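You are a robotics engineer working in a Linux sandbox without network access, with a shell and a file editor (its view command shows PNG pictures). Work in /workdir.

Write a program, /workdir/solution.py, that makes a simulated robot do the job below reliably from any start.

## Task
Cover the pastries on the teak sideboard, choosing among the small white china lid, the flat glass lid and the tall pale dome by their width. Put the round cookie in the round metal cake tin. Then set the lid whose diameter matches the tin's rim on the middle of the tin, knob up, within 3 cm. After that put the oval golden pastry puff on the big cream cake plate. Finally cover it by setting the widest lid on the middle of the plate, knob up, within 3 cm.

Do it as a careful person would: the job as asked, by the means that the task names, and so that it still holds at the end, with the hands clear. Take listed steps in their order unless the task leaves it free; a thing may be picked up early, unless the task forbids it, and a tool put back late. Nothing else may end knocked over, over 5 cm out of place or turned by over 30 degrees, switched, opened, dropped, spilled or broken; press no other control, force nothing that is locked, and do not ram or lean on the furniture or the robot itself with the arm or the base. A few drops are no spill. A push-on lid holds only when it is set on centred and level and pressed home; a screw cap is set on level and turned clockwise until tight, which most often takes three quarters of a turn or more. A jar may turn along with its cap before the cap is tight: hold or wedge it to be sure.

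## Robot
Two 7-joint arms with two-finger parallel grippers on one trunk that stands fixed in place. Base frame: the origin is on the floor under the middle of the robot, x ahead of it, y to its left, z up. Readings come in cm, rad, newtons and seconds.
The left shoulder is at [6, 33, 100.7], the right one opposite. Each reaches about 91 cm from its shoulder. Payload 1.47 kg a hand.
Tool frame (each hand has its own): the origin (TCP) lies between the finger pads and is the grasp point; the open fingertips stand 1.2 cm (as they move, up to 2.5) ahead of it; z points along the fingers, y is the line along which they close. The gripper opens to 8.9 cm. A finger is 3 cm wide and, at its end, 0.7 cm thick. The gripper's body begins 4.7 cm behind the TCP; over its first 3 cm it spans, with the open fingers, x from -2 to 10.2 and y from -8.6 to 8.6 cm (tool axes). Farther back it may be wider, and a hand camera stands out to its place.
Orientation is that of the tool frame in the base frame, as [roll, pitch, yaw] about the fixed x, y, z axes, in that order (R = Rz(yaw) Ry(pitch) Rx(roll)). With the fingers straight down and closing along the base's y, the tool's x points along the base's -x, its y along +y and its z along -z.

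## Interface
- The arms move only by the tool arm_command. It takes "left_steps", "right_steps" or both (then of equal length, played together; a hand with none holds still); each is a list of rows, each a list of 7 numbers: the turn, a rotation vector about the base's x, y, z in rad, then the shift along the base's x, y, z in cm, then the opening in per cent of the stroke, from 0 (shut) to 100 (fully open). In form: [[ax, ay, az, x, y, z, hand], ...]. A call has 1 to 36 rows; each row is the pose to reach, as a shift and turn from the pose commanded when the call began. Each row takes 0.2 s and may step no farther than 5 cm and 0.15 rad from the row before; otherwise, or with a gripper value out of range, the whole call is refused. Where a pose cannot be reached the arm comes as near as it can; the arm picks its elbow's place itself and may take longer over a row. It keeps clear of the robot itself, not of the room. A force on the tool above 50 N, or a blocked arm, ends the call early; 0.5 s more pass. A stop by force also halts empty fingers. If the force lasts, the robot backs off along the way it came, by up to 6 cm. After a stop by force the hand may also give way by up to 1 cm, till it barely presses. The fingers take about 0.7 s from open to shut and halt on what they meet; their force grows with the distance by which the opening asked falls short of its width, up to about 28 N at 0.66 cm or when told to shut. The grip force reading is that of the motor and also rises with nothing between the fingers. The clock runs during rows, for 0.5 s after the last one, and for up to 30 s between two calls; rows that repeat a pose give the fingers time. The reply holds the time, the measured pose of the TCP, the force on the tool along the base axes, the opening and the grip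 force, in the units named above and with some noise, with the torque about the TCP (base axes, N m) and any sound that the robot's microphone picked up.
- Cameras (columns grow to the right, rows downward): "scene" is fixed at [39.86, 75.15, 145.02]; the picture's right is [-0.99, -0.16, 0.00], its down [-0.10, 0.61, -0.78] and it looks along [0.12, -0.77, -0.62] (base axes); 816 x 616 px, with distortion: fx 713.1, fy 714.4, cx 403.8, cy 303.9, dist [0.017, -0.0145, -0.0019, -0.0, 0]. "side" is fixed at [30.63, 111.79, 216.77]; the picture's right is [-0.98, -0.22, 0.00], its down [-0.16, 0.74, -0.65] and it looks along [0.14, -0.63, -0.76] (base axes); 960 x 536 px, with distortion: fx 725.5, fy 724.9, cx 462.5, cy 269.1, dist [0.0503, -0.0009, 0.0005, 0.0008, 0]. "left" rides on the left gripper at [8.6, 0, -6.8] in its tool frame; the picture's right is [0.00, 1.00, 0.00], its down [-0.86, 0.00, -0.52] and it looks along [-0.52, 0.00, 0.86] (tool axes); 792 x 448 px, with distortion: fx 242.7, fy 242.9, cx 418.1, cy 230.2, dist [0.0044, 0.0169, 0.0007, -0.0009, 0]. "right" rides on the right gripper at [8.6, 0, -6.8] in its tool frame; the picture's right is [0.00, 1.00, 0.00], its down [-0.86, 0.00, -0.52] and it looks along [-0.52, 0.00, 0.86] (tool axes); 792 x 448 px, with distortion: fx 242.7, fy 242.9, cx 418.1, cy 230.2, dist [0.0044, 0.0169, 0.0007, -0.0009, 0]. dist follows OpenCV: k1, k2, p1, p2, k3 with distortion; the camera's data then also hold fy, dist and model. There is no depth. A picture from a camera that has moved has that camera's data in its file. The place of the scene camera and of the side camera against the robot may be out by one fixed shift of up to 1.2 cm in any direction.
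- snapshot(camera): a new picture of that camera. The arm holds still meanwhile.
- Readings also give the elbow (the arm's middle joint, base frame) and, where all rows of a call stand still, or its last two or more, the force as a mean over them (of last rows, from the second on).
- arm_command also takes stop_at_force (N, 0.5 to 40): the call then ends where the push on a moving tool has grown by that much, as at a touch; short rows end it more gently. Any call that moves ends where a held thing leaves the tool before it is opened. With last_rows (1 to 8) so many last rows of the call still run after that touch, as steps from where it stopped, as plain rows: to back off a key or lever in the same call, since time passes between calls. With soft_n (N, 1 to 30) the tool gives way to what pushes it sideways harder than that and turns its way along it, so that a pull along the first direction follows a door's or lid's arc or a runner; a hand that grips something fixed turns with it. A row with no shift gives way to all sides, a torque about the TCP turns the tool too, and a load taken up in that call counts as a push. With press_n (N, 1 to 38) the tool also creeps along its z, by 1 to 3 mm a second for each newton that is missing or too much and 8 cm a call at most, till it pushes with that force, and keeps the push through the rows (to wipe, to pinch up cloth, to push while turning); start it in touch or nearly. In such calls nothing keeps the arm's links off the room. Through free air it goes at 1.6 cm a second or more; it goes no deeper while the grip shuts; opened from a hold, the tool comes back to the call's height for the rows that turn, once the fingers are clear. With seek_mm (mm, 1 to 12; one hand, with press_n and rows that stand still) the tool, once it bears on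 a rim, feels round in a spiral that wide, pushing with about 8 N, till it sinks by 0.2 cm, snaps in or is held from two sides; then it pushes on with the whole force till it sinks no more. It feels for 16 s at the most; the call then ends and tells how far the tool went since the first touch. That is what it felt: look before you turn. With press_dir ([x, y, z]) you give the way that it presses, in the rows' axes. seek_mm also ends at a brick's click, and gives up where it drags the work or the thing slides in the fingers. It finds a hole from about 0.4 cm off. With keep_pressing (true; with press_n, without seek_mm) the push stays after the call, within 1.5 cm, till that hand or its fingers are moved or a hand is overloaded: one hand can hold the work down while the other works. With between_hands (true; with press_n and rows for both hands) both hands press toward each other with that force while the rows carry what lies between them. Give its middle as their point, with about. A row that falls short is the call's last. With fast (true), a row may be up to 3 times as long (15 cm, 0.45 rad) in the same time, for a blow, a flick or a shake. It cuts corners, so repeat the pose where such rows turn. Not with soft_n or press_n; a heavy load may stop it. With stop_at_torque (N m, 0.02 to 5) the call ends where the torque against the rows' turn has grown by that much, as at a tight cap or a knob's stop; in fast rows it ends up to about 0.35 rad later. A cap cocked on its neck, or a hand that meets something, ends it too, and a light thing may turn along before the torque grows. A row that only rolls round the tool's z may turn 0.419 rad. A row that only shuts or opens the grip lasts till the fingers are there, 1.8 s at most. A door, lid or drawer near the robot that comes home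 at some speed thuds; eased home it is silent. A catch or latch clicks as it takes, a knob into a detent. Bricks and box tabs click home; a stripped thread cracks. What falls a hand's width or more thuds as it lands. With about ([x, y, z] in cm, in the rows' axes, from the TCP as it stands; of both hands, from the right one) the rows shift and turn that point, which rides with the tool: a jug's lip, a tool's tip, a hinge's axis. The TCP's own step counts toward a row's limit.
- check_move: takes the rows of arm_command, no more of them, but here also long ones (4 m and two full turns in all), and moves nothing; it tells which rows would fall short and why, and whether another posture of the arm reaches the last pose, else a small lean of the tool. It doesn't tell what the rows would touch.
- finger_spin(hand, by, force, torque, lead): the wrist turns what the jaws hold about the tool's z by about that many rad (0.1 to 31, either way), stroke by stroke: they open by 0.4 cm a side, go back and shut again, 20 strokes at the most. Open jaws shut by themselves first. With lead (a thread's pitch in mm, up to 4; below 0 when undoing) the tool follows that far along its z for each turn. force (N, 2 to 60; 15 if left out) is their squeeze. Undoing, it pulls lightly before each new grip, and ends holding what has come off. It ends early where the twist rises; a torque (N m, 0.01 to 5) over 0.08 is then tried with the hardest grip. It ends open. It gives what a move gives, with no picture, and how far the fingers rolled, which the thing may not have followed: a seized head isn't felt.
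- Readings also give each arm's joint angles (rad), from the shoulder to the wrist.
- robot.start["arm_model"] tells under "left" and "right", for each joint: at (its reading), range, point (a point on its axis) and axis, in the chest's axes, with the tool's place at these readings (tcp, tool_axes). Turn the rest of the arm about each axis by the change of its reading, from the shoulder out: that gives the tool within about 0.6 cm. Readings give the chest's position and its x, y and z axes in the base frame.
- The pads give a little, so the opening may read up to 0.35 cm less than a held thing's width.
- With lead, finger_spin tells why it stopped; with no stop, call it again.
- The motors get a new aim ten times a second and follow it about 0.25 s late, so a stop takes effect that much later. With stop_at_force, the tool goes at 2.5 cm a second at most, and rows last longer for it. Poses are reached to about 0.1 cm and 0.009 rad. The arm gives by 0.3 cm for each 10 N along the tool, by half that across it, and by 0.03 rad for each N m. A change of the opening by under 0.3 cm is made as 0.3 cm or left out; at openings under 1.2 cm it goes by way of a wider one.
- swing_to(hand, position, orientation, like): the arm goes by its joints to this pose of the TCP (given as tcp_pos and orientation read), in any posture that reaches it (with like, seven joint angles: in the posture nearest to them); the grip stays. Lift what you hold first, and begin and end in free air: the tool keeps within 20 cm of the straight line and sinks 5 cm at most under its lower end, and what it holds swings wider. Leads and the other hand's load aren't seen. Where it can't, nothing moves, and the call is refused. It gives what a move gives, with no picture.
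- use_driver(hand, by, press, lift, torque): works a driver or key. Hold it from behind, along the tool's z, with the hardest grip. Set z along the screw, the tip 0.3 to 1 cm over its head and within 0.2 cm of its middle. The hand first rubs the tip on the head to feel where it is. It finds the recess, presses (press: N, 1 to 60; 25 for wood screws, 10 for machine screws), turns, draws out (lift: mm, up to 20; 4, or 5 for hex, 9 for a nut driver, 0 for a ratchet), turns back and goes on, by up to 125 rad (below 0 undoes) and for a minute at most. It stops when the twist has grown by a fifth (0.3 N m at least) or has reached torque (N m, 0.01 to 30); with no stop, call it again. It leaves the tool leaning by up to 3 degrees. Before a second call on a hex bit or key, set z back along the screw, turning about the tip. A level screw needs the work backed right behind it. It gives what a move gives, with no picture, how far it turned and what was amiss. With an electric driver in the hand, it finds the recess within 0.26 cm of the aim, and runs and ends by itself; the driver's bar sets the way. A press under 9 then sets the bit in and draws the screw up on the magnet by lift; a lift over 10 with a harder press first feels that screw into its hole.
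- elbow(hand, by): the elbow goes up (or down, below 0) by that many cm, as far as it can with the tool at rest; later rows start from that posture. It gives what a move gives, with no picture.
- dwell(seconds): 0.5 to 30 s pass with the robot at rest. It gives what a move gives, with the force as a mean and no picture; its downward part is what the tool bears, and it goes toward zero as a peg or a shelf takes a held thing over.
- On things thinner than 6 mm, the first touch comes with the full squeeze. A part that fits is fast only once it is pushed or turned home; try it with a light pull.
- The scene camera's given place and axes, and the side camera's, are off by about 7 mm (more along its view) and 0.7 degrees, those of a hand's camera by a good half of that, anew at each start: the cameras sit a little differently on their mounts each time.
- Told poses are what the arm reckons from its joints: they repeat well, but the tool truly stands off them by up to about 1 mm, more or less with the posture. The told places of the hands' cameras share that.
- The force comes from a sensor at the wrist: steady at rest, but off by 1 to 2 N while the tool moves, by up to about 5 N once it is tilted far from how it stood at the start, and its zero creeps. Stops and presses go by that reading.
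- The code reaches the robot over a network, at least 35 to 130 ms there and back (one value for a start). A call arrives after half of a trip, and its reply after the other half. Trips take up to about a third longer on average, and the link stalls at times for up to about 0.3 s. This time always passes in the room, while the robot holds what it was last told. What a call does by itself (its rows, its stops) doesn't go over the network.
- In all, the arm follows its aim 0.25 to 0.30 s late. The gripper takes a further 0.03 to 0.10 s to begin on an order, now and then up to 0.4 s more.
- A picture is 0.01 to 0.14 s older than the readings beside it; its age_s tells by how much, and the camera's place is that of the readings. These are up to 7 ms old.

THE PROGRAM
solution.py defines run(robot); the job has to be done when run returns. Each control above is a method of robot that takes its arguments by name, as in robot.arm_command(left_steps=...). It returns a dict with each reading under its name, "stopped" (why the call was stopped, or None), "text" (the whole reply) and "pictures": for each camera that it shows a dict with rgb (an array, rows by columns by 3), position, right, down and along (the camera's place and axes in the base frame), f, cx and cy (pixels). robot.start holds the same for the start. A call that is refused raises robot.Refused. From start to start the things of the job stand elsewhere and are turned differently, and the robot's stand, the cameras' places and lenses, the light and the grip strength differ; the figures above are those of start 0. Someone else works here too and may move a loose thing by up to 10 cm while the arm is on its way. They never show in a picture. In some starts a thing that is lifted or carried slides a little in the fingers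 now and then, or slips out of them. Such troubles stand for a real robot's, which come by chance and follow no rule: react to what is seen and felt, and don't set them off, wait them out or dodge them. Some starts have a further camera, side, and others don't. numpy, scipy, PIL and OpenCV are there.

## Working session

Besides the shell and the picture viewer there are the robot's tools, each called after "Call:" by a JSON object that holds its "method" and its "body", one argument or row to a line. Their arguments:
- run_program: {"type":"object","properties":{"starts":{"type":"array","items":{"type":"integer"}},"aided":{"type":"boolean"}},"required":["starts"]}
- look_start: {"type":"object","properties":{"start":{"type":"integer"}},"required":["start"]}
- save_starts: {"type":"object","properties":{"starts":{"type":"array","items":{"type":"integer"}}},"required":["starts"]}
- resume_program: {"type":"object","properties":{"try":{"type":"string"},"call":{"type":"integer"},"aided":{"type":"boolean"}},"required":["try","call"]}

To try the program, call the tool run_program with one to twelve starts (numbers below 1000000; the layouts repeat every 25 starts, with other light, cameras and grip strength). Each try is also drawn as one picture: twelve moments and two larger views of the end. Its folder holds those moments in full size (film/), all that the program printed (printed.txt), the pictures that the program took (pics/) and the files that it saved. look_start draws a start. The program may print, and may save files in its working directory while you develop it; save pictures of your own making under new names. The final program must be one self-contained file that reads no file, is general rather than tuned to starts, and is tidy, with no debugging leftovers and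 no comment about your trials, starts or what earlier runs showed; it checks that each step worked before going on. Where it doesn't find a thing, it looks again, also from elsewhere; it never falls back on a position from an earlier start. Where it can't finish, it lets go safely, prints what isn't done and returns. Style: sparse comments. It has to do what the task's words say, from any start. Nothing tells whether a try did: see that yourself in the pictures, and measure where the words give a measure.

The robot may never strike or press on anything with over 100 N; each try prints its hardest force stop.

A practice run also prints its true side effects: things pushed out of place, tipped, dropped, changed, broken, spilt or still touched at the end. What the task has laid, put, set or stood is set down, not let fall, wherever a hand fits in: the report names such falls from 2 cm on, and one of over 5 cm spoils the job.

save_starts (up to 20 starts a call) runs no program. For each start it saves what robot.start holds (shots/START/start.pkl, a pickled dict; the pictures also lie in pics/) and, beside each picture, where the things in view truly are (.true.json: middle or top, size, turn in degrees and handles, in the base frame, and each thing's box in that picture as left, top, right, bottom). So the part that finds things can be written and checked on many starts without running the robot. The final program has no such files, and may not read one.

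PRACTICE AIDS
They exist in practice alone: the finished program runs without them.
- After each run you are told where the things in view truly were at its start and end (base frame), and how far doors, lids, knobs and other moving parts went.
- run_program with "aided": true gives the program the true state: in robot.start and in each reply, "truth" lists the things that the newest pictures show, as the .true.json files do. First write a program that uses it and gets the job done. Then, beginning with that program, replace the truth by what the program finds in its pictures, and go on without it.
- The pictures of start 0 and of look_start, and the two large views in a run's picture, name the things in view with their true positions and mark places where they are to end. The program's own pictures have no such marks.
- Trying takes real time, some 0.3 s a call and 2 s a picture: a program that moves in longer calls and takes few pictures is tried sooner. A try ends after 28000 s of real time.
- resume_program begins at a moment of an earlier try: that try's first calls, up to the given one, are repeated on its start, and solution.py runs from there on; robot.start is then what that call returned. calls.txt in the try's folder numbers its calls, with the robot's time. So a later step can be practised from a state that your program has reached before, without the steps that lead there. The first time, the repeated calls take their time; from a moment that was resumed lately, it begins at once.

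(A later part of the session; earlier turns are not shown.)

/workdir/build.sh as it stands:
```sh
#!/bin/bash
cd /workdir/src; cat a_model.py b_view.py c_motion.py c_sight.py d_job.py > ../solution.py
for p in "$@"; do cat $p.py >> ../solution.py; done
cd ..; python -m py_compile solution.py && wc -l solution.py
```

```bash
cd /workdir; cp -r src bak/src_106; ./build.sh; cat src/c_motion.py; cat src/dev.py | head -90
```

```text
1313 solution.py


class Body:
    """The robot's readings, and moves that keep clear of the room."""

    def __init__(self, robot):
        self.robot, self.reading = robot, robot.start
        self.arms = {hand: Arm(robot.start, hand) for hand in HANDS}
        self.asked = {hand: min(self.gap(hand), STROKE) for hand in HANDS}
        self.things = known_things()
        self.room, self.hand = None, "left"
        self.way_back = {}     # the joint angles that a hand had before its wrist was turned over

    def gap(self, hand):
        return self.reading[hand + "_finger_gap"]

    def squeeze(self, hand):
        return self.reading[hand + "_finger_force"]

    def joints(self, hand):
        return np.array(self.reading[hand + "_joint angles"])

    def bearing(self, hand, point):
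        """Direction of a point from the shoulder: the heading at which the wrist is in mid range."""
        x, y = point[:2] - self.arms[hand].points[0, :2]
        return np.arctan2(y, x)

    def pose(self, hand):
        """The measured pose, its heading counted the way round that the wrist is wound."""
        tcp, (roll, pitch, yaw) = np.array(self.reading[hand + "_tcp_pos"]), self.reading[hand + "_orientation"]
        wound = self.bearing(hand, tcp) + self.arms[hand].side * self.joints(hand)[6] + np.pi * (hand in self.way_back)
        return np.array([*tcp, wrap(roll - np.pi), -pitch, wound + wrap(yaw - wound)])

    def bulk(self, hand):
        middles, radii = self.arms[hand].spheres(self.arms[hand].forward(self.joints(hand)[None]), self.gap(hand))
        return middles[0], radii

    def solids(self, but=None):
        parts = [part for thing in self.things if thing.at is not None and thing is not but for part in thing.solids()]
        return np.r_[self.room.furniture, np.reshape(parts, (-1, 8))]

    def parked(self, hand):
        """Solids that stand for an arm when it is parked, and for the robot's mast."""
        x, y, _ = HOMES[hand]
        return np.array([[x, y, 126, 0, 0, 16, 8, 0], [5, 1.1 * y, 118, 0, 0, 24, 14, 0], [-10, 0, 110, 0, 0, 50, 4, 0]])

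    def send(self, hand, rows, **guard):
        openings = np.full(len(rows), 100 * np.clip(self.asked[hand] / STROKE, 0, 1))
        self.reading = self.robot.arm_command(**{hand + "_steps": np.c_[rows, openings].tolist()}, **guard)
        return self.reading["stopped"]

    def set_gap(self, hand, gap):
        self.asked[hand] = float(gap)
        self.send(hand, np.zeros((1, 6)))

    def move(self, hand, keys, stride=3.5, **guard):
        """Go through the key poses; gives the reason if the arm stopped early."""
        here = self.pose(hand)
        poses = between(np.vstack([here, keys]), stride, 0.13)
        most = 36 if np.ptp(poses[:, 5]) < 2 else 22     # rows a call, which must turn by less than half a circle
        for part in np.array_split(poses, -(-len(poses) // most)):
            turns = Rotation.from_matrix(tool_axes(part) @ tool_axes(here).T).as_rotvec()
            stopped = self.send(hand, np.c_[turns, part[:, :3] - here[:3]], **guard)
            here = self.pose(hand)
            if stopped:
                return stopped
            if np.abs((here - part[-1]) * [1, 1, 1, 10, 10, 10]).max() > 0.8:
                return "the arm fell short"
        return None

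    def nearest(self, hand, way):
        return np.linalg.norm(way - self.pose(hand), axis=1).argmin()

    def go(self, hand, keys):
        """Move through free air; if the arm is stopped, it goes back a little the way it came."""
        way = np.vstack([self.pose(hand), between(np.vstack([self.pose(hand), keys]), 3.5, 0.13)])
        stopped = self.move(hand, keys)
        if stopped:
            self.move(hand, way[self.nearest(hand, way)::-1][:4])
            raise Stuck(stopped)

    def closeness(self, hand, frames, gap, solids, margin=0):
        middles, radii = self.arms[hand].spheres(frames, np.reshape(gap, (-1, 1)))
        clear = np.stack([(outside(*gaps) - radii.astype(np.float32)).min(-1) for gaps in self.room.gaps(middles, solids)], -1)
        close = np.maximum(0, 3.5 - clear) ** 2
        return close.max(1).sum(1) + 2 * close.mean(1).sum(1) + 200 * np.maximum(0, margin - clear.min((1, 2)))

    def strain(self, hand, keys, gap, solids, lead_in=False, margin=0, posture=None):
        """Cost of leading the hand through key poses [path, key, pose]: closeness to solids and lack of reach.

        The shoulder's dead point is avoided too, since the elbow may leave it to either side.
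        """
        arm, (joints, here) = self.arms[hand], posture or (self.joints(hand), self.pose(hand))
        keys = np.concatenate([np.tile(here, (len(keys), 1, 1)), keys], 1)
        skip = between(keys[:, :2], 9, 0.5).shape[1] - 1 if lead_in else 0
        frames, misses, _ = arm.follow(joints, between(keys, 9, 0.5))
        spare = arm.reach - np.linalg.norm(frames[2][:, skip:, 5] - arm.points[0], axis=-1).max(1)
        axes = np.moveaxis(frames[3], 2, 0)
        dead = np.sqrt(np.abs(1 - (axes[0] * axes[2]).sum(-1) ** 2) + (axes[1] * axes[3]).sum(-1) ** 2).min(1)
        return (self.closeness(hand, [part[:, skip:] for part in frames], gap, solids, margin)
                + 600 * np.maximum(0, 0.5 - dead) ** 2 + 10 * np.maximum(0, 1.5 - spare) ** 2
                + 400 * np.maximum(0, misses[:, skip:].max(1) - 0.1) + 3 * misses.max(1))

    def travel(self, hand, goal, but=None):
        """Take the empty hand to a pose by the clearest way with two turning points."""
        here, (middles, radii) = self.pose(hand), self.bulk(other(hand))
        keep = radii > 1.9
        solids = np.r_[self.solids(but), np.c_[middles, 0 * middles[:, :2], radii + 1, radii + 1, 0 * radii][keep][::2]]

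        def keys(trials):
            shares = np.array([[1 / 3], [2 / 3]])
            vias = here + shares * (goal - here) + trials.reshape(-1, 2, 6)
            vias[..., 2] = np.maximum(vias[..., 2], TOP + 10)
            return np.concatenate([vias, np.tile(goal, (len(trials), 1, 1))], 1)

        def cost(trials):
            legs = np.diff(keys(trials), axis=1, prepend=np.tile(here, (len(trials), 1, 1)))
            rows = np.maximum(np.linalg.norm(legs[..., :3], axis=-1) / 3.5, np.linalg.norm(legs[..., 3:], axis=-1) / 0.13)
            return self.strain(hand, keys(trials), self.gap(hand), solids) + 0.3 * rows.sum(1)

        reach = np.tile([14, 14, 12, 0.1, 0.5, 0.6], 2)
        best, value = search(cost, -reach, reach, usual=0, size=64)
        if value > 2 * HOPELESS:
            raise Stuck(f"no clear way for the {hand} hand")
        self.go(hand, keys(best[None])[0])

    def swing(self, hand, goal):
        """Take the empty hand by its joints to another posture, by the clearest way with two turning points."""
        arm, here = self.arms[hand], self.joints(hand)
        solids = np.r_[self.solids(), self.parked(other(hand)), [[0, 0, 0, 0, 0, TOP + 2, 200, 0]]]

        def keys(trials):
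            offsets = np.pad(trials.reshape(-1, 2, 7), ((0, 0), (1, 1), (0, 0)))
            return np.clip(np.linspace(here, goal, 4) + offsets, *arm.limits.T)

        def cost(trials):
            way = between(keys(trials), 0.15, 0.25)
            frames = [part.reshape(*way.shape[:2], *part.shape[1:]) for part in arm.forward(way.reshape(-1, 7))]
            return self.closeness(hand, frames, self.gap(hand), solids) + np.abs(trials).sum(1)

        best, value = search(cost, [-0.7] * 14, [0.7] * 14, usual=0, size=96, rounds=6)
        if value > 2 * HOPELESS:
            raise Stuck(f"no room to turn the {hand} wrist over")
        self.way_back.setdefault(hand, here)
        way = between(keys(best[None]), 0.4, 0.7)[0]
        frames = arm.forward(way)
        for joints, tcp, tool, middles in zip(way.tolist(), *frames[:2], arm.spheres(frames, self.gap(hand))[0]):
            angles = Rotation.from_matrix(tool).as_euler("xyz")
            try:
                self.reading = self.robot.swing_to(hand=hand, position=tcp.tolist(), orientation=angles.tolist(), like=joints)
            except self.robot.Refused as refusal:
                raise Stuck(str(refusal))
            if self.reading["stopped"] or np.abs(self.bulk(hand)[0] - middles).max() > 3:
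                raise Stuck(f"the {hand} arm did not keep to its way")

    def turned_over(self, hand, point):
        """Joint angles and poses with the wrist turned over: only so can a hand stand upright close to its shoulder."""
        arm, bearing = self.arms[hand], self.bearing(hand, point)
        if np.linalg.norm((point - arm.points[0])[:2]) > 36:
            return []
        return [(np.array([1.5 * lean - arm.side * bearing, -0.4, -1.3 * lean, 2.4, 2.65 * lean, -0.8, 0]),
                 np.r_[point, 0, 0, bearing + np.pi] + 18 * UP) for lean in (-1, 1)]

    def turn_over(self, hand, posture, goal):
        joints, pose = posture
        self.swing(hand, self.arms[hand].follow(joints, between(np.array([[pose, goal]]), 4, 0.2))[2][0])
        self.go(hand, goal)

    def turn_back(self):
        for hand in list(self.way_back):
            self.swing(hand, self.way_back[hand])
            del self.way_back[hand]

    def park(self, hand):
        """Draw a hand back beside its shoulder, out of the other's way."""
        home, here = HOMES[hand], self.pose(hand)
        if np.linalg.norm(here[:3] - home) < 12:
            return

        def cost(trials):
            effort = np.linalg.norm(trials[:, :3] - home, axis=1) + 3 * np.abs(trials[:, 3:] - here[3:]).sum(1)
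            return self.strain(hand, trials[:, None], self.gap(hand), self.solids(), lead_in=True) + effort

        self.travel(hand, search(cost, [*home - 6, 0, -0.2, -2.8], [*home + 6, 0, 0.5, 2.8], size=48)[0])

    def take_up(self, hand):
        self.park(other(hand))
        self.hand = hand

    def watch(self, point, height):
        """Bring a hand camera to look down on a point from about this height, its picture lying along the sideboard."""
        def cost(hand, trials):
            tool, solids = tool_axes(trials), np.r_[self.solids(), self.parked(other(hand))]
            ray = point - eye_of(trials)
            aim = (ray * (tool @ [-0.28, 0, 0.96])).sum(1) / np.linalg.norm(ray, axis=1)
            view = 600 * (1 - aim) + 25 * (ray[:, :2] ** 2).sum(1) / height ** 2 + 0.2 * (ray[:, 2] + height) ** 2
            return (self.strain(hand, trials[:, None], self.gap(hand), solids, lead_in=True) + view
                    + 12 * (trials[:, 5] - self.room.heading) ** 2)

        self.turn_back()
        low, high = [*point + [-35, -25, height - 22], 0, 0, -2.5], [*point + [5, 25, height], 0, 0.9, 2.5]
        plans = {hand: search(lambda trials: cost(hand, trials), low, high, size=64, rounds=6) for hand in HANDS}
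        hand = min(HANDS, key=lambda hand: plans[hand][1] + 25 * (hand != self.hand))
        self.take_up(hand)
        self.travel(hand, plans[hand][0])


def other(hand):
    return HANDS[hand == "left"]


# ---- development only ----
import pickle, time, builtins
np.set_printoptions(precision=2, suppress=True, linewidth=200)
ARM_MODEL = {'left': {'at': [0.8676, -0.30264, -0.21555, 1.80868, -0.06336, 1.62909, -2.48378], 'range': [[-3.05433, 3.05433], [-2.02458, 2.05949], [-3.05433, 3.05433], [-0.05236, 3.15905], [-3.05433, 3.05433], [-1.65806, 3.10669], [-3.05433, 3.05433]], 'point': [[6.0, 33.0, 0.0], [6.0, 33.0, 0.0], [0.35, 39.66, 27.97], [4.38, 36.65, 29.5], [31.38, 16.41, 39.21], [31.38, 16.41, 39.21], [37.39, 11.76, 29.5]], 'axis': [[0.0, 0.0, -1.0], [0.7628, 0.6466, 0.0], [0.1927, -0.2273, -0.9546], [0.6132, 0.7874, -0.0637], [-0.7899, 0.6104, -0.058], [0.6115, 0.7913, -0.0005], [0.0005, 0.0003, 1.0]], 'slides': [False, False, False, False, False, False, False], 'tcp': [37.38, 11.76, 14.52], 'tool_axes': [[-1.0, 0.0001, 0.0005], [0.0001, 1.0, -0.0003], [-0.0005, -0.0003, -1.0]]}, 'right': {'at': [0.98489, -0.48014, -0.33982, 2.03331, -0.15446, 1.56486, -2.45987], 'range': [[-3.05433, 3.05433], [-2.02458, 2.05949], [-3.05433, 3.05433], [-0.05236, 3.15905], [-3.05433, 3.05433], [-1.65806, 3.10669], [-3.05433, 3.05433]], 'point': [[6.0, -33.0, 0.0], [6.0, -33.0, 0.0], [-1.48, -44.28, 25.99], [2.4, -41.59, 28.27], [29.78, -20.9, 35.73], [29.78, -20.9, 35.73], [35.68, -16.11, 26.03]], 'axis': [[0.0, 0.0, 1.0], [-0.8332, 0.553, 0.0], [-0.2554, -0.3849, 0.8869], [-0.6221, 0.7677, 0.154], [0.7764, 0.6303, -0.0059], [-0.6303, 0.7764, 0.0002], [-0.0001, 0.0002, -1.0]], 'slides': [False, False, False, False, False, False, False], 'tcp': [35.68, -16.11, 11.05], 'tool_axes':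 [[-1.0, -0.0002, 0.0001], [-0.0002, 1.0, 0.0002], [-0.0001, 0.0002, -1.0]]}}
TRUE = {"cookie": "cashew cookie", "puff": "curry puff", "tin": "round cake tin", "plate": "cake plate", "glass lid": "glass pot lid", "dome": "cake dome", "china lid": "china mug lid"}
TRUTH, LOG = {}, []
def print(*a):
    builtins.print(*a, file=open("trace.txt", "a"))
    if str(a[0])[:4] in ("Tryi", "Stop", "DRAW", "SEEK", "DROP", "LEAN", "CRAM"): builtins.print(*a)
class Spy:
    def __init__(self, robot):
        self.robot, self.start, self.Refused, self.n = robot, dict(robot.start), robot.Refused, 0
        if "arm_model" not in self.start:
            self.start.update(arm_model=ARM_MODEL, pictures={})
            for c in ("scene", "left", "right"): self.start["pictures"][c] = self.snapshot(camera=c)["pictures"][c]
        if NO_SIDE: self.start["pictures"] = {c: p for c, p in self.start["pictures"].items() if c != "side"}
        self.note(robot.start)
    def note(self, reply):
        for t in reply.get("truth") or []: TRUTH[t["name"]] = t
        return reply
    def snapshot(self, **k):
        self.n += 1
        return self.note(self.robot.snapshot(**k))
    def arm_command(self, **k):
        self.n += 1
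        return self.leant(self.robot.arm_command(**k))
    def leant(self, r):
        for l in r["text"].splitlines():
            if "leant" in l or "touch" in l and "stopped" not in l: print("LEAN", f"#{self.n}", l)
        return r
    def swing_to(self, **k):
        self.n += 1
        r = self.leant(self.robot.swing_to(**k)); h = k["hand"]
        print(f"#{self.n} {r['time']:.1f} SWING {np.array(r[h + '_tcp_pos'])} q {np.array(r[h + '_joint angles'])} dq {np.array(r[h + '_joint angles']) - k['like']} F{r[h + '_force']} {r['stopped']}")
        return r
def wrap_(cls, name):
    def deco(f):
        old = getattr(cls, name)
        setattr(cls, name, lambda self, *a, **k: f(old, self, *a, **k))
    return deco
def clearance(j, hand):
    if j.room is None: return ""
    mid, rad = j.bulk(hand); c = np.array([outside(*gp) - rad for gp in j.room.gaps(mid, j.room.furniture)])[:, 27:]
    s, b = np.unravel_index(c.argmin(), c.shape); return f"{c.min():.1f} s{s} b{b + 27}"
@wrap_(Body, "send")
def _(old, self, hand, rows, **g):
    stopped = old(self, hand, rows, **g); r, p = self.reading, self.pose(hand)
    print(f"#{self.robot.n} {r['time']:.1f} {hand[0]} n{len(rows)} {p[:3]} {np.degrees(p[3:]).round()} F{r[hand + '_force']} gap {r[hand + '_finger_gap']} {r[hand + '_finger_force']}N {(stopped or '')[8:110]} {r.get('heard') or ''}", self.joints(hand), "CLEAR", clearance(self, hand))
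    return stopped
@wrap_(Sight, "view")
def _(old, self, camera, picture=None):
    start = picture is not None
    picture = picture or self.robot.snapshot(camera=camera)["pictures"][camera]
    LOG.append(dict(cam=camera, n=self.robot.n, start=start, pic={k: v for k, v in picture.items() if k != "rgb"}, held=self.held and self.held.thing.name, truth=dict(TRUTH), errors=dict(self.errors), room=self.room and (*self.room.corner[:2], self.room.heading),
                    known={t.name: (t.at is not None and t.state(), t.lost) for t in self.things}, reading={k: v for k, v in self.reading.items() if k not in ("pictures", "truth", "arm_model")}))
    pickle.dump(LOG, open("views.pkl", "wb"))
    return old(self, camera, picture)
@wrap_(Sight, "fit")
def _(old, self, thing, views, measure=False):
    t0 = time.process_time(); s, c, b = old(self, thing, views, measure); t = TRUTH.get(TRUE[thing.name])
    print(f"   FIT {thing.name} v{len(views)} #{self.robot.n} {c:.2f} (was {b:.2f}) {s[:3]} yaw {np.degrees(s[3]):.0f} lean {np.degrees(s[4:6]).round()} moved {thing.at is not None and np.linalg.norm(s[:3] - thing.at):.1f}",
          f"err {np.linalg.norm((s[:3] + tipping(s[4:6]) @ [0, 0, t['size'][2] / 2]) - t['centre']):.1f} tilt {t['tilt']}" if t else "", f"cpu {time.process_time() - t0:.1f}")
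    return s, c, b
@wrap_(Sight, "seek")
def _(old, self, thing, measure=False):
    print("SEEK", thing.name); return old(self, thing, measure)
@wrap_(Job, "draw_out")
def _(old, self, thing, goal):
    print("DRAW", thing.name, thing.at, goal); return old(self, thing, goal)
@wrap_(Sight, "survey")
def _(old, self):
    old(self); print("ROOM", self.room.corner, np.degrees(self.room.heading).round(1), self.errors, self.trust, [t.width and round(t.width, 1) for t in self.things])
_run = run
def run(robot):
    _run(Spy(robot))
NO_SIDE = False
```

```bash
cd /workdir; cat src/a_model.py
```

```text
"""Cookie into the tin, the matching lid on the tin, puff onto the plate, the widest lid over it.

Lengths are in cm, in the base frame. A pose is [x, y, z, roll, tilt, heading]: heading is where the
camera's side of the hand faces, tilt swings the fingers from straight down toward that heading.
"""
from dataclasses import dataclass

import cv2
import numpy as np
from scipy.ndimage import maximum_filter1d
from scipy.spatial.transform import Rotation

HANDS = ("left", "right")
STROKE = 8.88
JAW_STEP = 0.35     # the smallest that the jaws make well
TOP = 83.0
UP = np.array([0.0, 0, 1, 0, 0, 0])
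CAMERA = np.array([8.6, 0, -6.8])     # in the tool's axes
HOPELESS = 150.0
SEEN = 0.35
SHARES = np.r_[0:9, 8] / 8     # of a carry's way; at its end the hand sinks straight down
MIDDLE = np.array([19, 35, TOP])
HOMES = {"left": np.array([27.0, 35, 113]), "right": np.array([27.0, -35, 113])}

# What the arms keep out of, as spans of depth behind the sideboard's front edge, of distance left of
# the oven's side, and of height.
FURNITURE = np.array([
    [36.9, 55, -60, 150, 87.3, 230],   # blind
    [1, 41, -55, 0.5, 83, 120],        # oven
    [-2, 3, -55, 6.7, 109, 119],       # its handle and the towel that hangs over it
    [-5, 2.5, -55, 2.7, 103, 119],
    [0.5, 33.5, -55, 2.2, 111, 120.5],
    [12, 33, 77, 90, 83, 95],          # drinking glasses
    [26, 33, 69.5, 77, 83, 95],
    [0, 45, 88, 150, 83, 145],         # covered appliance
])

# Edges to be matched in pictures: both ends, and the way out of the surface that ends there. Those of the
# room are given as above; those of a finger in the tool's axes, from the middle of its pad's tip.
LANDMARKS = {
    "wood": [[1.5, 2, 83, 1.5, 40, 83, -1, 0, 0], [1.5, 45, 83, 1.5, 84, 83, -1, 0, 0],     # front edge
             [3.7, -60, 0, 3.3, 120, 0, -3, 0, 0], [4, -0.5, 83, 20, -0.5, 83, 0, -1, 0]],  # foot, foot of the oven
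    "black": [[37.5, 0, 97, 37.3, 0, 110, 1, 0, 0]],                                        # back of the oven
    "pink": [[6, 0.3, 112.7, 31, 0.3, 112.3, 0, 0, -1]],                                    # towel
    "blue": [[12.4, 90.2, 83.2, 4.1, 95.1, 83.2, -0.6, -0.8, 0], [13.5, 90, 85, 15.2, 90, 103, 1, 0, 0]],  # cover
}
FINGER = [[-1.28, -0.04, -3.14, -1.28, -0.04, -0.54, 0, -1, 0], [-0.88, 0.04, -0.04, 1.22, 0.04, -0.04, 0, -1, 0],
          [1.42, 0.15, -0.02, 1.42, 0.55, -0.02, 0, 0, 1], [1.62, 0.7, -0.54, 1.62, 0.7, -1.74, 0, 1, 0]]


class Stuck(Exception):
    """A step cannot go on as it was planned."""


@dataclass(eq=False)
class Thing:
    name: str
    colour: str
    rings: tuple            # level circles that outline it: (shift along its length, radius, height)
    radius: float
    height: float           # without the knob
    knob: tuple = None      # radius, top
    floor: float = None     # of a vessel
    pinch: tuple = None     # half length and half width of the part to hold, its height, lowest fingertip
    give: float = 0.0       # share of its width by which it yields to a firm hold
    oval: bool = False
    at: np.ndarray = None   # middle of its base
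    yaw: float = 0.0
    lean: tuple = (0, 0)    # rotation vector about the middle of its base
    width: float = None     # as measured
    lost: bool = True       # its place is not to be trusted
    fell: bool = False      # it last left the fingers by slipping
    margin: float = 0.0     # least clearance on the way to it; it grows with each bump

    def solids(self):
        x, y, z = self.at
        hollow = 0 if self.floor is None else self.radius - (0.8 if self.height > 3 else 3)
        parts = [[x, y, z + self.height / 2, 0, 0, self.height / 2, self.radius, hollow]]
        if self.knob:
            parts.append([x, y, z + self.knob[1] / 2, 0, 0, self.knob[1] / 2, self.knob[0], 0])
        return parts

    def flat(self):
        """Whether it can be held only by fingertips that rest on the top."""
        return self.pinch[3] == 0

    def tumbled(self):
        """Whether it is a lid that may lie anyhow."""
        return bool(self.fell and self.knob)

    def state(self):
        return np.array([*self.at, self.yaw, *self.lean, 1])

    def settle(self, state):
        self.at, self.yaw, self.lean, self.lost = state[:3], state[3], tuple(state[4:6]), False

    def seat(self, thing):
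        """Where another thing's base lies once it is in or on the middle of this one."""
        return self.at + [0, 0, self.floor if self.floor and thing.radius < self.radius - 1.5 else self.height]

    def leeway(self):
        """How far off a vessel's middle it may be set on purpose."""
        return 1.2 if self.knob else 2.5

    def span(self, heading):
        """Width between fingers that close across this heading."""
        skew = heading - self.yaw
        return 2 * np.hypot(self.pinch[0] * np.sin(skew), self.pinch[1] * np.cos(skew))

    def opening(self, heading):
        return np.minimum(self.span(heading) + (2.4 if self.knob else 1.6), STROKE)


def known_things():
    puff = ((0, 2.08, 1.38), (1.2, 1.95, 1.38), (-1.2, 1.95, 1.38), (2.2, 1.48, 1.38), (-2.2, 1.48, 1.38),
            (1, 1.58, 2.1), (-1, 1.58, 2.1), (1, 1.58, 0.4), (-1, 1.58, 0.4))
    dome = ((0, 10.4, 0), (0, 10.22, 4), (0, 9.92, 8), (0, 8.45, 10.5))
    return (
        Thing("cookie", "golden", ((0, 2.45, 0.22), (0, 2.03, 0.9)), 2.5, 0.9, pinch=(2.45, 2.45, 0.13, 0), give=0.01),
        Thing("puff", "golden", puff, 3.4, 2.5, pinch=(3.4, 1.9, 1.25, 0.2), give=0.085, oval=True),
        Thing("tin", "grey", ((0, 9.03, 5.9),), 9.0, 6, floor=0.3),
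        Thing("plate", "pale", ((0, 13.9, 1.4),), 13.0, 1.8, floor=1.1),
        Thing("china lid", "pale", ((0, 4.15, 0.25),), 4.05, 1.5, knob=(0.9, 3), pinch=(0.9, 0.9, 2.5, 1.5)),
        Thing("glass lid", "grey", ((0, 9.3, 0.35),), 8.9, 0.6, knob=(1.75, 4.4), pinch=(1.75, 1.75, 3.85, 2.55)),
        Thing("dome", "pale", dome, 10.3, 10.6, knob=(1.2, 13.1), pinch=(1.2, 1.2, 12.4, 10.95)),
    )


def wrap(angle):
    return (angle + np.pi) % (2 * np.pi) - np.pi


def bundle(*parts):
    return np.stack(np.broadcast_arrays(*parts), -1).astype(float)


def tool_axes(pose):
    (cr, ct, ch), (sr, st, sh) = (np.moveaxis(f(pose[..., 3:]), -1, 0) for f in (np.cos, np.sin))
    x, y, z = bundle(ct * ch, ct * sh, st), bundle(sh, -ch, 0), bundle(st * ch, st * sh, -ct)
    cr, sr = cr[..., None], sr[..., None]
    return np.stack([x, cr * y + sr * z, cr * z - sr * y], -1)


def eye_of(pose):
    return pose[..., :3] + tool_axes(pose) @ CAMERA


def fingertip(gap):
    """How far the fingertips stand ahead of the TCP."""
    return np.sqrt(5.5 ** 2 - (gap / 2 - 0.89) ** 2) - 3


def grip_pose(thing, base, roll, tilt, heading, span, shy):
    """Pose that holds a thing, `span` wide, with its base at `base`: in the middle of the slanted pads or, if shy, at their tips."""
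    pose = bundle(0, 0, 0, roll, tilt, heading)
    x, y, z = np.moveaxis(tool_axes(pose), -1, 0)
    level, lowest = thing.pinch[2:]
    depth, slope = level - lowest, np.tan(np.abs(tilt) + 1e-6)
    half = np.minimum(depth / slope + depth * slope, 3 / np.cos(tilt)) / 2
    from_corner = half - depth * slope + shy * (half - 0.45)
    ahead = np.sign(tilt) * (1.5 * np.cos(tilt) - from_corner)
    rise = 1.5 * np.abs(x[..., 2]) + (span / 2 + 0.7) * np.abs(y[..., 2]) - depth
    tips, across = bundle(ahead * np.cos(heading), ahead * np.sin(heading), rise), bundle(np.sin(heading), -np.cos(heading), 0)
    tips -= across * ((tips * y).sum(-1) / (across * y).sum(-1))[..., None]
    pose[..., :3] = base + [0, 0, level] + tips - z * fingertip(np.asarray(span))[..., None]
    return pose


def tipping(lean):
    lean = np.asarray(lean, float)
    return Rotation.from_rotvec(bundle(lean[..., 0], lean[..., 1], 0)).as_matrix()


def tipped(pose, about, lean):
    turn = tipping(lean)
    x, y, _ = np.moveaxis(turn @ tool_axes(pose), -1, 0)
    tilt, heading = np.arcsin(x[..., 2]), pose[..., 5] + wrap(np.arctan2(x[..., 1], x[..., 0]) - pose[..., 5])
    roll = np.arcsin(np.clip(-y[..., 2] / np.cos(tilt), -1, 1))
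    return np.concatenate([about + (pose[..., :3] - about) @ turn.T, bundle(roll, tilt, heading)], -1)


def backed_off(pose, back, up):
    return pose + up * UP - back * np.concatenate([tool_axes(pose)[..., 2], 0 * pose[..., :3]], -1)


def between(keys, stride, turn):
    """Evenly spaced poses from each key pose [..., key, pose] to the next, without the first."""
    legs = []
    for a, b in zip(np.moveaxis(keys, -2, 0), np.moveaxis(keys, -2, 0)[1:]):
        shift, swing = np.linalg.norm((b - a)[..., :3], axis=-1), np.linalg.norm((b - a)[..., 3:], axis=-1)
        count = max(1, int(np.ceil(max(shift.max() / stride, swing.max() / turn))))
        legs += [a + (b - a) * step / count for step in range(1, count + 1)]
    return np.stack(legs, -2)


def search(cost, low, high, usual=np.nan, size=128, rounds=4):
    """Minimise a batched cost over a box, sampling first near the usual values and then round the best trials."""
    rng = np.random.default_rng(0)
    low, high = np.array(low, float), np.array(high, float)
    trials = rng.uniform(low, high, (2 * size, len(low)))
    trials += np.nan_to_num(usual - trials) * np.linspace(1, 0, 2 * size)[:, None] ** 0.5
    for shrink in 7 * 1.7 ** np.arange(rounds):
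        costs = cost(trials)
        best = trials[np.argsort(costs)[:size // 8]]
        noise = rng.normal(size=(size, len(low))) * (high - low) / shrink * (rng.random((size, len(low))) < 0.6)
        parents = (len(best) * rng.random(size) ** 2).astype(int)
        trials = np.r_[best[:4], np.clip(best[parents] + noise, low, high)]
    return best[0], costs.min()


def peaks(trials, costs, count, apart):
    """The best trials that lie well apart from each other."""
    found = []
    while len(found) < count and np.isfinite(costs).any():
        found.append(trials[costs.argmin()])
        costs = np.where(np.linalg.norm((trials - found[-1])[:, :len(apart)] / apart, axis=1) < 1, np.inf, costs)
    return found


class Room:
    """The sideboard's frame. Solids are [x, y, z, half depth, half length, half height, radius, hollow]."""

    def __init__(self, x, y, heading):
        self.corner, self.heading = np.array([x, y, 0.0]), heading
        self.turn = Rotation.from_euler("z", heading).as_matrix()
        self.furniture = self.boxes(FURNITURE)

    def boxes(self, spans):
        middle, half = (spans[:, 1::2] + spans[:, ::2]) / 2, (spans[:, 1::2] - spans[:, ::2]) / 2
        return np.c_[self.to_base(middle), half, np.zeros((len(half), 2))]

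    def to_base(self, points):
        return np.asarray(points, float) @ self.turn.T + self.corner

    def from_base(self, points):
        return (points - self.corner) @ self.turn

    def gaps(self, points, solids):
        """Level and upright distances of the points from each solid in turn."""
        u, v, w = np.moveaxis(self.from_base(points), -1, 0).astype(np.float32, order="C")
        for x, y, z, depth, length, height, radius, hollow in np.c_[self.from_base(solids[:, :3]), solids[:, 3:]].tolist():
            if radius:
                away = np.sqrt((u - x) ** 2 + (v - y) ** 2)
                level = np.maximum(away - radius, hollow - away) if hollow else away - radius
            else:
                level = outside(np.abs(u - x) - depth, np.abs(v - y) - length)
            yield level, np.abs(w - z) - height


def outside(a, b):
    return np.sqrt(np.maximum(a, 0) ** 2 + np.maximum(b, 0) ** 2) + np.minimum(np.maximum(a, b), 0)


class Arm:
    """Kinematics of one arm, for batches of joint angles, and its bulk as spheres."""

    def __init__(self, start, hand):
        model, chest = start["arm_model"][hand], np.array(start["chest axes"]).T
        self.side = 1 if hand == "left" else -1
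        self.rest, self.limits = np.array(model["at"]), np.array(model["range"]) + [0.08, -0.08]
        self.limits[3] = 0.38, 2.6     # the elbow, from stretched to as far folded as it is driven
        self.points = np.array(model["point"]) @ chest.T + start["chest position"]
        self.axes = np.array(model["axis"]) @ chest.T
        self.axes /= np.linalg.norm(self.axes, axis=1, keepdims=True)
        self.tcp = chest @ model["tcp"] + start["chest position"]
        self.tool = Rotation.from_matrix(chest @ np.array(model["tool_axes"]).T).as_matrix()
        self.reach = sum(np.linalg.norm(np.diff(self.points[[0, 3, 5]], axis=0), axis=1))
        self.skews = np.array([np.cross(np.eye(3), axis) for axis in self.axes])

    def forward(self, joints):
        """TCP, tool axes, and a point and the axis of each joint."""
        angle = (joints - self.rest)[..., None, None]
        turns = np.eye(3) + np.sin(angle) * self.skews + (1 - np.cos(angle)) * (self.skews @ self.skews)
        for j in range(1, 7):
            turns[:, j] = turns[:, j - 1] @ turns[:, j]
        links = np.einsum("njab,jb->nja", turns, np.diff(np.r_[self.points, [self.tcp]], axis=0))
        ends = self.points[0] + np.cumsum(links, 1)
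        return ends[:, 6], turns[:, 6] @ self.tool, ends - links, np.einsum("njab,jb->nja", turns, self.axes)

    def follow(self, joints, poses):
        """Track paths [path, step, pose] by least joint motion, as the arm does; gives frames, misses and last joints."""
        joints = np.tile(joints, (len(poses), 1))
        frame, frames, misses = self.forward(joints), [], []
        for place, aim in zip(poses[..., :3].swapaxes(0, 1), tool_axes(poses).swapaxes(0, 1)):
            for tries in range(5):
                twist = aim @ frame[1].swapaxes(1, 2)
                error = np.c_[place - frame[0], 12.5 * (twist - twist.swapaxes(1, 2))[:, [2, 0, 1], [1, 2, 0]]]
                miss = np.linalg.norm(error, axis=1)
                busy = (miss > 0.05) & (miss < (np.inf if tries < 2 else 3))
                if tries == 4 or not busy.any():
                    break
                tcp, _, points, axes = (part[busy] for part in frame)
                jacobian = np.concatenate([np.cross(axes, tcp[:, None] - points), 25 * axes], 2)
                normal = jacobian.swapaxes(1, 2) @ jacobian + (0.5 + 3 * miss[busy, None, None]) * np.eye(6)
                change = (jacobian @ np.linalg.solve(normal, error[busy, :, None]))[..., 0]
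                change /= np.maximum(1, np.abs(change).max(1, keepdims=True) / 0.4)
                joints[busy] = np.clip(joints[busy] + change, *self.limits.T)
                for part, new in zip(frame, self.forward(joints[busy])):
                    part[busy] = new
            frames.append([part.copy() for part in frame])
            misses.append(miss)
        return [np.stack(part, 1) for part in zip(*frames)], np.stack(misses, 1), joints

    def spheres(self, frame, gap):
        """Middles [..., sphere, xyz] and radii of spheres that cover the fingers, hand and links."""
        tcp, tool, points, axes = frame
        half, tip = np.asarray(gap, float) / 2, fingertip(gap)
        hand = [(x, side * y, z, r) for side in (-1, 1) for x, y, z, r in (
            (1.05, half + 0.3, tip - 0.25, 0.6), (-1.05, half + 0.3, tip - 0.25, 0.6),
            (0.6, half + 0.5, tip - 2.3, 0.9), (-0.6, half + 0.5, tip - 2.3, 0.9), (0, half + 0.9, tip - 4, 1.4),
            (0, half + 2.5, tip - 6.1, 1.7), (0, half / 2 + 3, tip / 2 - 7.5, 1.6), (0, 3, -7.8, 2.6),
            (0, 2, -10.5, 3.7), (-4.6, 1.2, -10.5, 1.9))]
        hand += [(8.9, 0, -7.5, 2), (6, 0, -9.3, 1.2), (-3.6, 0, -13, 2.8)]
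        hand += [(0, 0, -back, 4.3) for back in (14, 18, 22, 26)]
        local = np.stack([bundle(x, y, z + 0 * half) for x, y, z, _ in hand], -2)
        elbow, fore, wrist = points[..., 3, :], points[..., 4, :], points[..., 5, :]
        along = axes[..., 4, :] * np.sign(((elbow - fore) * axes[..., 4, :]).sum(-1, keepdims=True))
        bulge = 7 * self.side * axes[..., 5, :]
        links = [(wrist + share * bulge, 4.7) for share in (-0.4, 0.3, 1)]
        links += [(fore + back * along + share * bulge, 4.7) for back, share in
                  ((5, 0.95), (10, 0.6), (14, 0.25), (18, 0), (23, 0), (28, 0))]
        links += [(elbow + shift * axes[..., 3, :], 6) for shift in (-6, 0, 6)]
        links += [(points[..., 0, :] * (1 - share) + points[..., 2, :] * share, 6) for share in (0, 0.35, 0.7)]
        middles = np.concatenate([tcp[..., None, :] + local @ tool.swapaxes(-1, -2),
                                  np.stack([middle for middle, _ in links], -2)], -2)
        return middles, np.array([part[-1] for part in hand + links])
```

```bash
cd /workdir; ls runs | tail -40; cat holds.py; cat slips.py; for i in 1 2 3 4 5 6 7 8 9 10 11 12; do echo "--- exp$i"; head -5 src/exp$i.py; done
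```

```text
097_start7018
097_start7019
098_start7020
098_start7021
098_start7022
098_start7023
098_start7024
098_start7085
098_start7110
098_start7135
098_start7160
098_start7185
099_start7085
100_start7085
101_start7185
102_start7023
102_start7035
102_start7085
102_start7185
103_start7085
104_start7085
105_start7085
106_start7202
106_start7210
106_start7212
106_start7219
106_start7221
106_start7235
106_start7260
106_start7285
106_start7310
106_start7335
106_start7360
106_start7385
107_start7221
108_start7221
109_start7221
110_start7221
111_start7221
112_start7221
import glob,re,sys
prevF=0; want=sys.argv[1]; out=[]
for f in sorted(glob.glob('runs/*/trace.txt')):
    if f<'runs/'+sys.argv[2]: continue
    name=None; cur=None
    for l in open(f):
        if l.startswith(('CHOSE','PLAN')) and not l.startswith('PLAN  '): name=l.split()[1]
        m=re.match(r'#(\d+) ([\d.]+) (\w) n(\d+) \[(.*?)\] \[(.*?)\] F\[(.*?)\] gap ([\d.]+) ([\d.]+)N(.*)',l)
        if not m or name!=want: continue
        n=int(m[4]); p=[float(x) for x in m[5].split()]; a=[float(x) for x in m[6].split()]; gap=float(m[8]); F=float(m[9])
        if cur is None:
            if n>1 and prevF>1.5: cur=dict(run=f[5:-10],tilt=a[1],roll=a[0],g=[(prevg,prevF,p[2])],slip=False)
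        if cur is not None:
            if n==1 and F<1.5: out.append(cur); cur=None
            else:
                cur['g'].append((gap,F,p[2]))
                if F<1.5: cur['slip']=True; out.append(cur); cur=None
        prevF,prevg=F,gap
    prevF=0
quiet=[]
for c in out:
    gs=[g for g,_,_ in c['g'][1:]]
    if c['slip'] or max(gs)-min(gs)>float(sys.argv[3]): print(c['run'],'L%d'%(int(c['run'].split('start')[1])%25),'tilt',c['tilt'],'roll',c['roll'],'SLIP'*c['slip'],' '.join(f'{g}/{F:.0f}@{z:.0f}' for g,F,z in c['g']))
    else: quiet.append(int(c['tilt']))
print(len(quiet),sorted(quiet))
import glob,re
n=0
for f in sorted(glob.glob('runs/*/trace.txt')):
    if f[5:8]<'014': continue
    cur=None; out=[]; lines=open(f).read().split('\n'); n+=1
    for i,l in enumerate(lines):
        if l.startswith('CHOSE') or l.startswith('PLAN ') and not 'binds' in l: cur=l.split()[1]
        if ('left the tool' in l) or l.startswith('DROP'):
            nxt=[m[0] for x in lines[i:i+14] if 'FIT '+str(cur) in x for m in [re.search(r'tilt \S+',x)] if m]
            z=re.search(r'\[(.*?)\]',l); z=z[1].split()[2] if z else '?'
            out.append(f"{'D' if l.startswith('DROP') else ''}{cur} z{z} "+(nxt[0] if nxt else ''))
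    if out: print(f[5:-10],*out,sep=' | ')
print(n)
--- exp1


def run(robot):
    job = Job(robot)
    try:
--- exp2


def run(robot):
    job = Job(robot); job.held = None; job.mishaps = []
    job.note(robot.start); job.use(job.things)
--- exp3


def run(robot):
    job = Job(robot); job.held = None; job.mishaps = []
    job.note(robot.start); job.use(job.things)
--- exp4


def do(self):
    self.survey()
    cookie, puff, tin, plate, china, glass, dome = self.things
--- exp5


# development only: set the glass lid deep against the blind first
_survey = Job.survey
def survey(self):
--- exp6


def do(self):
    self.survey(); ck = self.things[0]; hand = self.hand; self.take_up(hand)
    grip, _ = self.choose_grip(ck, self.things[2].seat(ck))
--- exp7


def run(robot):
    import builtins
    st = dict(robot.start); st.update(arm_model=ARM_MODEL, pictures={})
--- exp8

def do(self):
    self.survey(); hand = self.hand; arm = self.arms[hand]; ck = self.things[0]; R = self.robot.robot
    start = self.joints(hand); goal = np.array([-0.9, 0.35, 1.0, 1.47, 2.6, -1.25, 0.0])
    for s in np.linspace(0, 1, 5)[1:]:
--- exp9


# development only: resume in mid-run with the room and the things given
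_spy_init = Spy.__init__
def spy_init(self, robot):
--- exp10


# development only: try ways of sliding the lid
def do(self):
    self.survey()
--- exp11


# development only: slide both pastries, push the lid deep between the slats, then do the job
_survey = Job.survey
def survey(self):
--- exp12


# development only: watch a held cookie on its way
def do(self):
    hand = "right"; r = self.reading
```

```bash
cd /workdir; grep -n "^#" runs/106_start7221/trace.txt | sed -n 1,400p | awk -F'CLEAR' '{print $1}' | cut -c1-190 | sed -n '55,125p'; cat runs/106_start7221/calls.txt | sed -n 108,122p | cut -c1-300
```

```text
179:#99 153.5 l n1 [ 46.96 -19.77  86.87] [-14.  28.  -3.] F[0.6, 0.8, 0.5] gap 4.8 0.1N   [ 1.19  0.53 -0.29  1.85 -0.28  0.29  1.1 ] 
180:#100 154.7 l n3 [ 44.72 -18.36  96.11] [-14.  28.  -3.] F[1.0, 0.6, 0.1] gap 4.8 0.0N   [ 1.23  0.3  -0.29  1.89 -0.3   0.48  1.09] 
189:#104 158.2 l n3 [ 45.16 -19.25  95.82] [ -3.  17. -10.] F[0.6, 0.6, 0.2] gap 5.4 0.1N   [ 1.14  0.46 -0.2   1.54 -0.12  0.9   0.86] 
196:#108 162.9 l n2 [ 46.32 -20.13  88.99] [ -3.  18. -10.] F[0.4, 0.6, 0.5] gap 5.4 0.1N   [ 1.12  0.57 -0.19  1.57 -0.11  0.76  0.87] 
199:#110 165.0 l n7 [ 46.9  -20.31  86.  ] [ -3.  17. -10.] F[0.3, 0.4, 0.0] gap 5.4 0.0N   [ 1.1   0.63 -0.18  1.58 -0.11  0.69  0.86] 
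205:#114 167.3 l n1 [ 46.89 -20.31  86.04] [ -3.  17. -10.] F[0.3, 0.4, 0.1] gap 3.88 0.1N   [ 1.1   0.63 -0.18  1.58 -0.11  0.69  0.86] 
206:#115 168.3 l n1 [ 46.89 -20.31  86.05] [ -3.  17. -10.] F[0.3, 0.4, 0.4] gap 3.4 4.3N   [ 1.1   0.63 -0.18  1.58 -0.11  0.69  0.86] 
207:#116 169.3 l n1 [ 46.89 -20.32  86.05] [ -3.  17. -10.] F[0.3, 0.5, 0.0] gap 4.04 0.0N   [ 1.1   0.63 -0.18  1.58 -0.1   0.69  0.86] 
208:#117 170.9 l n1 [ 46.87 -20.34  86.1 ] [ -3.  17. -10.] F[0.3, 0.4, 0.2] gap 3.2 8.6N   [ 1.1   0.62 -0.18  1.58 -0.11  0.69  0.86] 
209:#118 172.2 l n3 [ 46.84 -20.35  87.11] [ -3.  18. -10.] F[0.5, 0.5, -0.3] gap 3.2 8.2N   [ 1.11  0.61 -0.18  1.56 -0.11  0.73  0.87] 
210:#119 173.8 l n5 [ 48.4  -20.05  88.62] [ -3.  17. -10.] F[0.4, 0.8, -0.5] gap 3.2 8.3N   [ 1.08  0.62 -0.18  1.5  -0.09  0.78  0.83] 
211:#120 178.8 l n22 [58.1  19.37 89.48] [-3. 17. 88.] F[-0.7, 1.1, -0.8] gap 3.16 7.3N   [ 0.94  0.4  -0.64  1.85 -0.09  1.    1.9 ] 
213:#124 180.3 l n2 [58.07 19.33 89.  ] [-3. 17. 88.] F[-0.6, 0.9, -0.7] gap 3.16 8.2N   [ 0.94  0.41 -0.64  1.85 -0.08  0.99  1.9 ] 
214:#125 182.5 l n8 [58.07 19.34 87.6 ] [-3. 17. 88.] F[-0.6, 0.9, -0.9] gap 3.16 7.7N   [ 0.93  0.43 -0.63  1.87 -0.07  0.96  1.9 ] 
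215:#126 185.4 l n21 [58.09 19.32 86.98] [-3. 17. 88.] F[-0.4, 0.6, -0.1] gap 3.16 7.5N in row 12 (left hand): the force on the tool changed by as much as was asked; the commanded pose now l
216:#127 186.4 l n1 [58.09 19.32 86.97] [-3. 17. 88.] F[-0.5, 0.6, -0.5] gap 4.8 0.0N   [ 0.93  0.44 -0.63  1.88 -0.07  0.94  1.9 ] 
217:#128 187.7 l n3 [57.73 17.85 96.79] [-3. 17. 88.] F[-0.6, 0.4, -0.9] gap 4.8 0.1N   [ 0.96  0.32 -0.64  1.72 -0.13  1.2   1.91] 
225:#132 193.9 l n16 [ 63.01 -22.71 104.73] [  1.  48. -18.] F[0.5, 1.8, 0.0] gap 4.8 0.0N   [ 0.99  0.72 -0.24  1.14 -0.45  0.62  0.84] 
231:#136 198.0 l n2 [ 65.77 -23.31  99.17] [ -0.  48. -18.] F[0.6, 1.5, 0.2] gap 4.8 0.0N   [ 0.95  0.85 -0.23  1.07 -0.43  0.54  0.84] 
234:#138 201.0 l n7 [ 67.21 -23.79  96.8 ] [ -0.  47. -18.] F[0.5, 1.6, -0.1] gap 4.8 0.1N   [ 0.92  0.95 -0.22  0.97 -0.42  0.54  0.83] 
239:#142 203.5 l n1 [ 67.21 -23.79  96.8 ] [ -0.  47. -18.] F[0.3, 1.3, 0.1] gap 2.52 27.9N   [ 0.92  0.95 -0.22  0.97 -0.42  0.54  0.83] 
240:#143 204.5 l n2 [ 67.23 -23.76  97.75] [ -0.  47. -18.] F[0.7, 1.6, -1.7] gap 2.52 28.2N   [ 0.92  0.94 -0.22  0.96 -0.41  0.56  0.81] 
241:#144 206.5 l n7 [ 62.1  -21.52  99.31] [  0.  47. -18.] F[0.6, 1.5, -1.7] gap 2.52 28.3N   [ 1.04  0.69 -0.3   1.33 -0.51  0.47  0.95] 
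242:#145 211.8 l n22 [ 57.59  20.09 102.94] [ -0.  48. -18.] F[0.7, 1.5, -1.9] gap 2.52 27.7N   [ 0.84 -0.26 -0.65  2.48 -0.43  0.05  0.24] 
244:#149 214.4 l n7 [57.64 20.15 99.68] [ -0.  48. -18.] F[1.0, 1.8, -1.7] gap 2.52 27.7N   [ 0.87 -0.18 -0.7   2.52 -0.4  -0.07  0.22] 
245:#150 215.9 l n3 [57.63 20.09 98.48] [ -0.  48. -18.] F[1.0, 1.3, 0.0] gap 2.52 27.7N in row 3 (left hand): the force on the tool changed by as much as was asked; the commanded pose now l
246:#151 217.1 l n9 [57.64 20.09 98.48] [ -0.  48. -18.] F[1.3, 1.1, 0.3] gap 2.52 28.3N in row 3 (left hand): the force on the tool changed by as much as was asked; the commanded pose now l
247:#152 219.3 l n1 [57.64 20.07 98.38] [ -0.  48. -18.] F[0.7, 1.6, 0.0] gap 4.56 0.0N   [ 0.91 -0.15 -0.74  2.54 -0.38 -0.12  0.2 ] 
248:#153 221.4 l n3 [ 54.16  21.12 106.7 ] [ -0.  48. -18.] F[0.7, 1.6, 0.1] gap 4.56 0.1N   [ 0.7  -0.45 -0.5   2.52 -0.46  0.2   0.25] 
253:#157 225.7 l n7 [ 53.21   0.19 112.26] [ 0. 16. -4.] F[0.4, 0.5, -0.1] gap 4.56 0.0N   [ 0.81  0.15 -0.15  1.48 -0.14  1.27  0.62] 
108 162.9 s arm_command
109 163.0 s snapshot
110 165.0 s arm_command
111 165.2 s snapshot
112 165.3 s snapshot
113 165.5 s snapshot
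114 167.3 s arm_command
115 168.3 s arm_command
116 169.3 s arm_command
117 170.9 s arm_command
118 172.2 s arm_command
119 173.8 s arm_command
120 178.8 s arm_command
121 178.9 s snapshot
122 179.0 s snapshot
```

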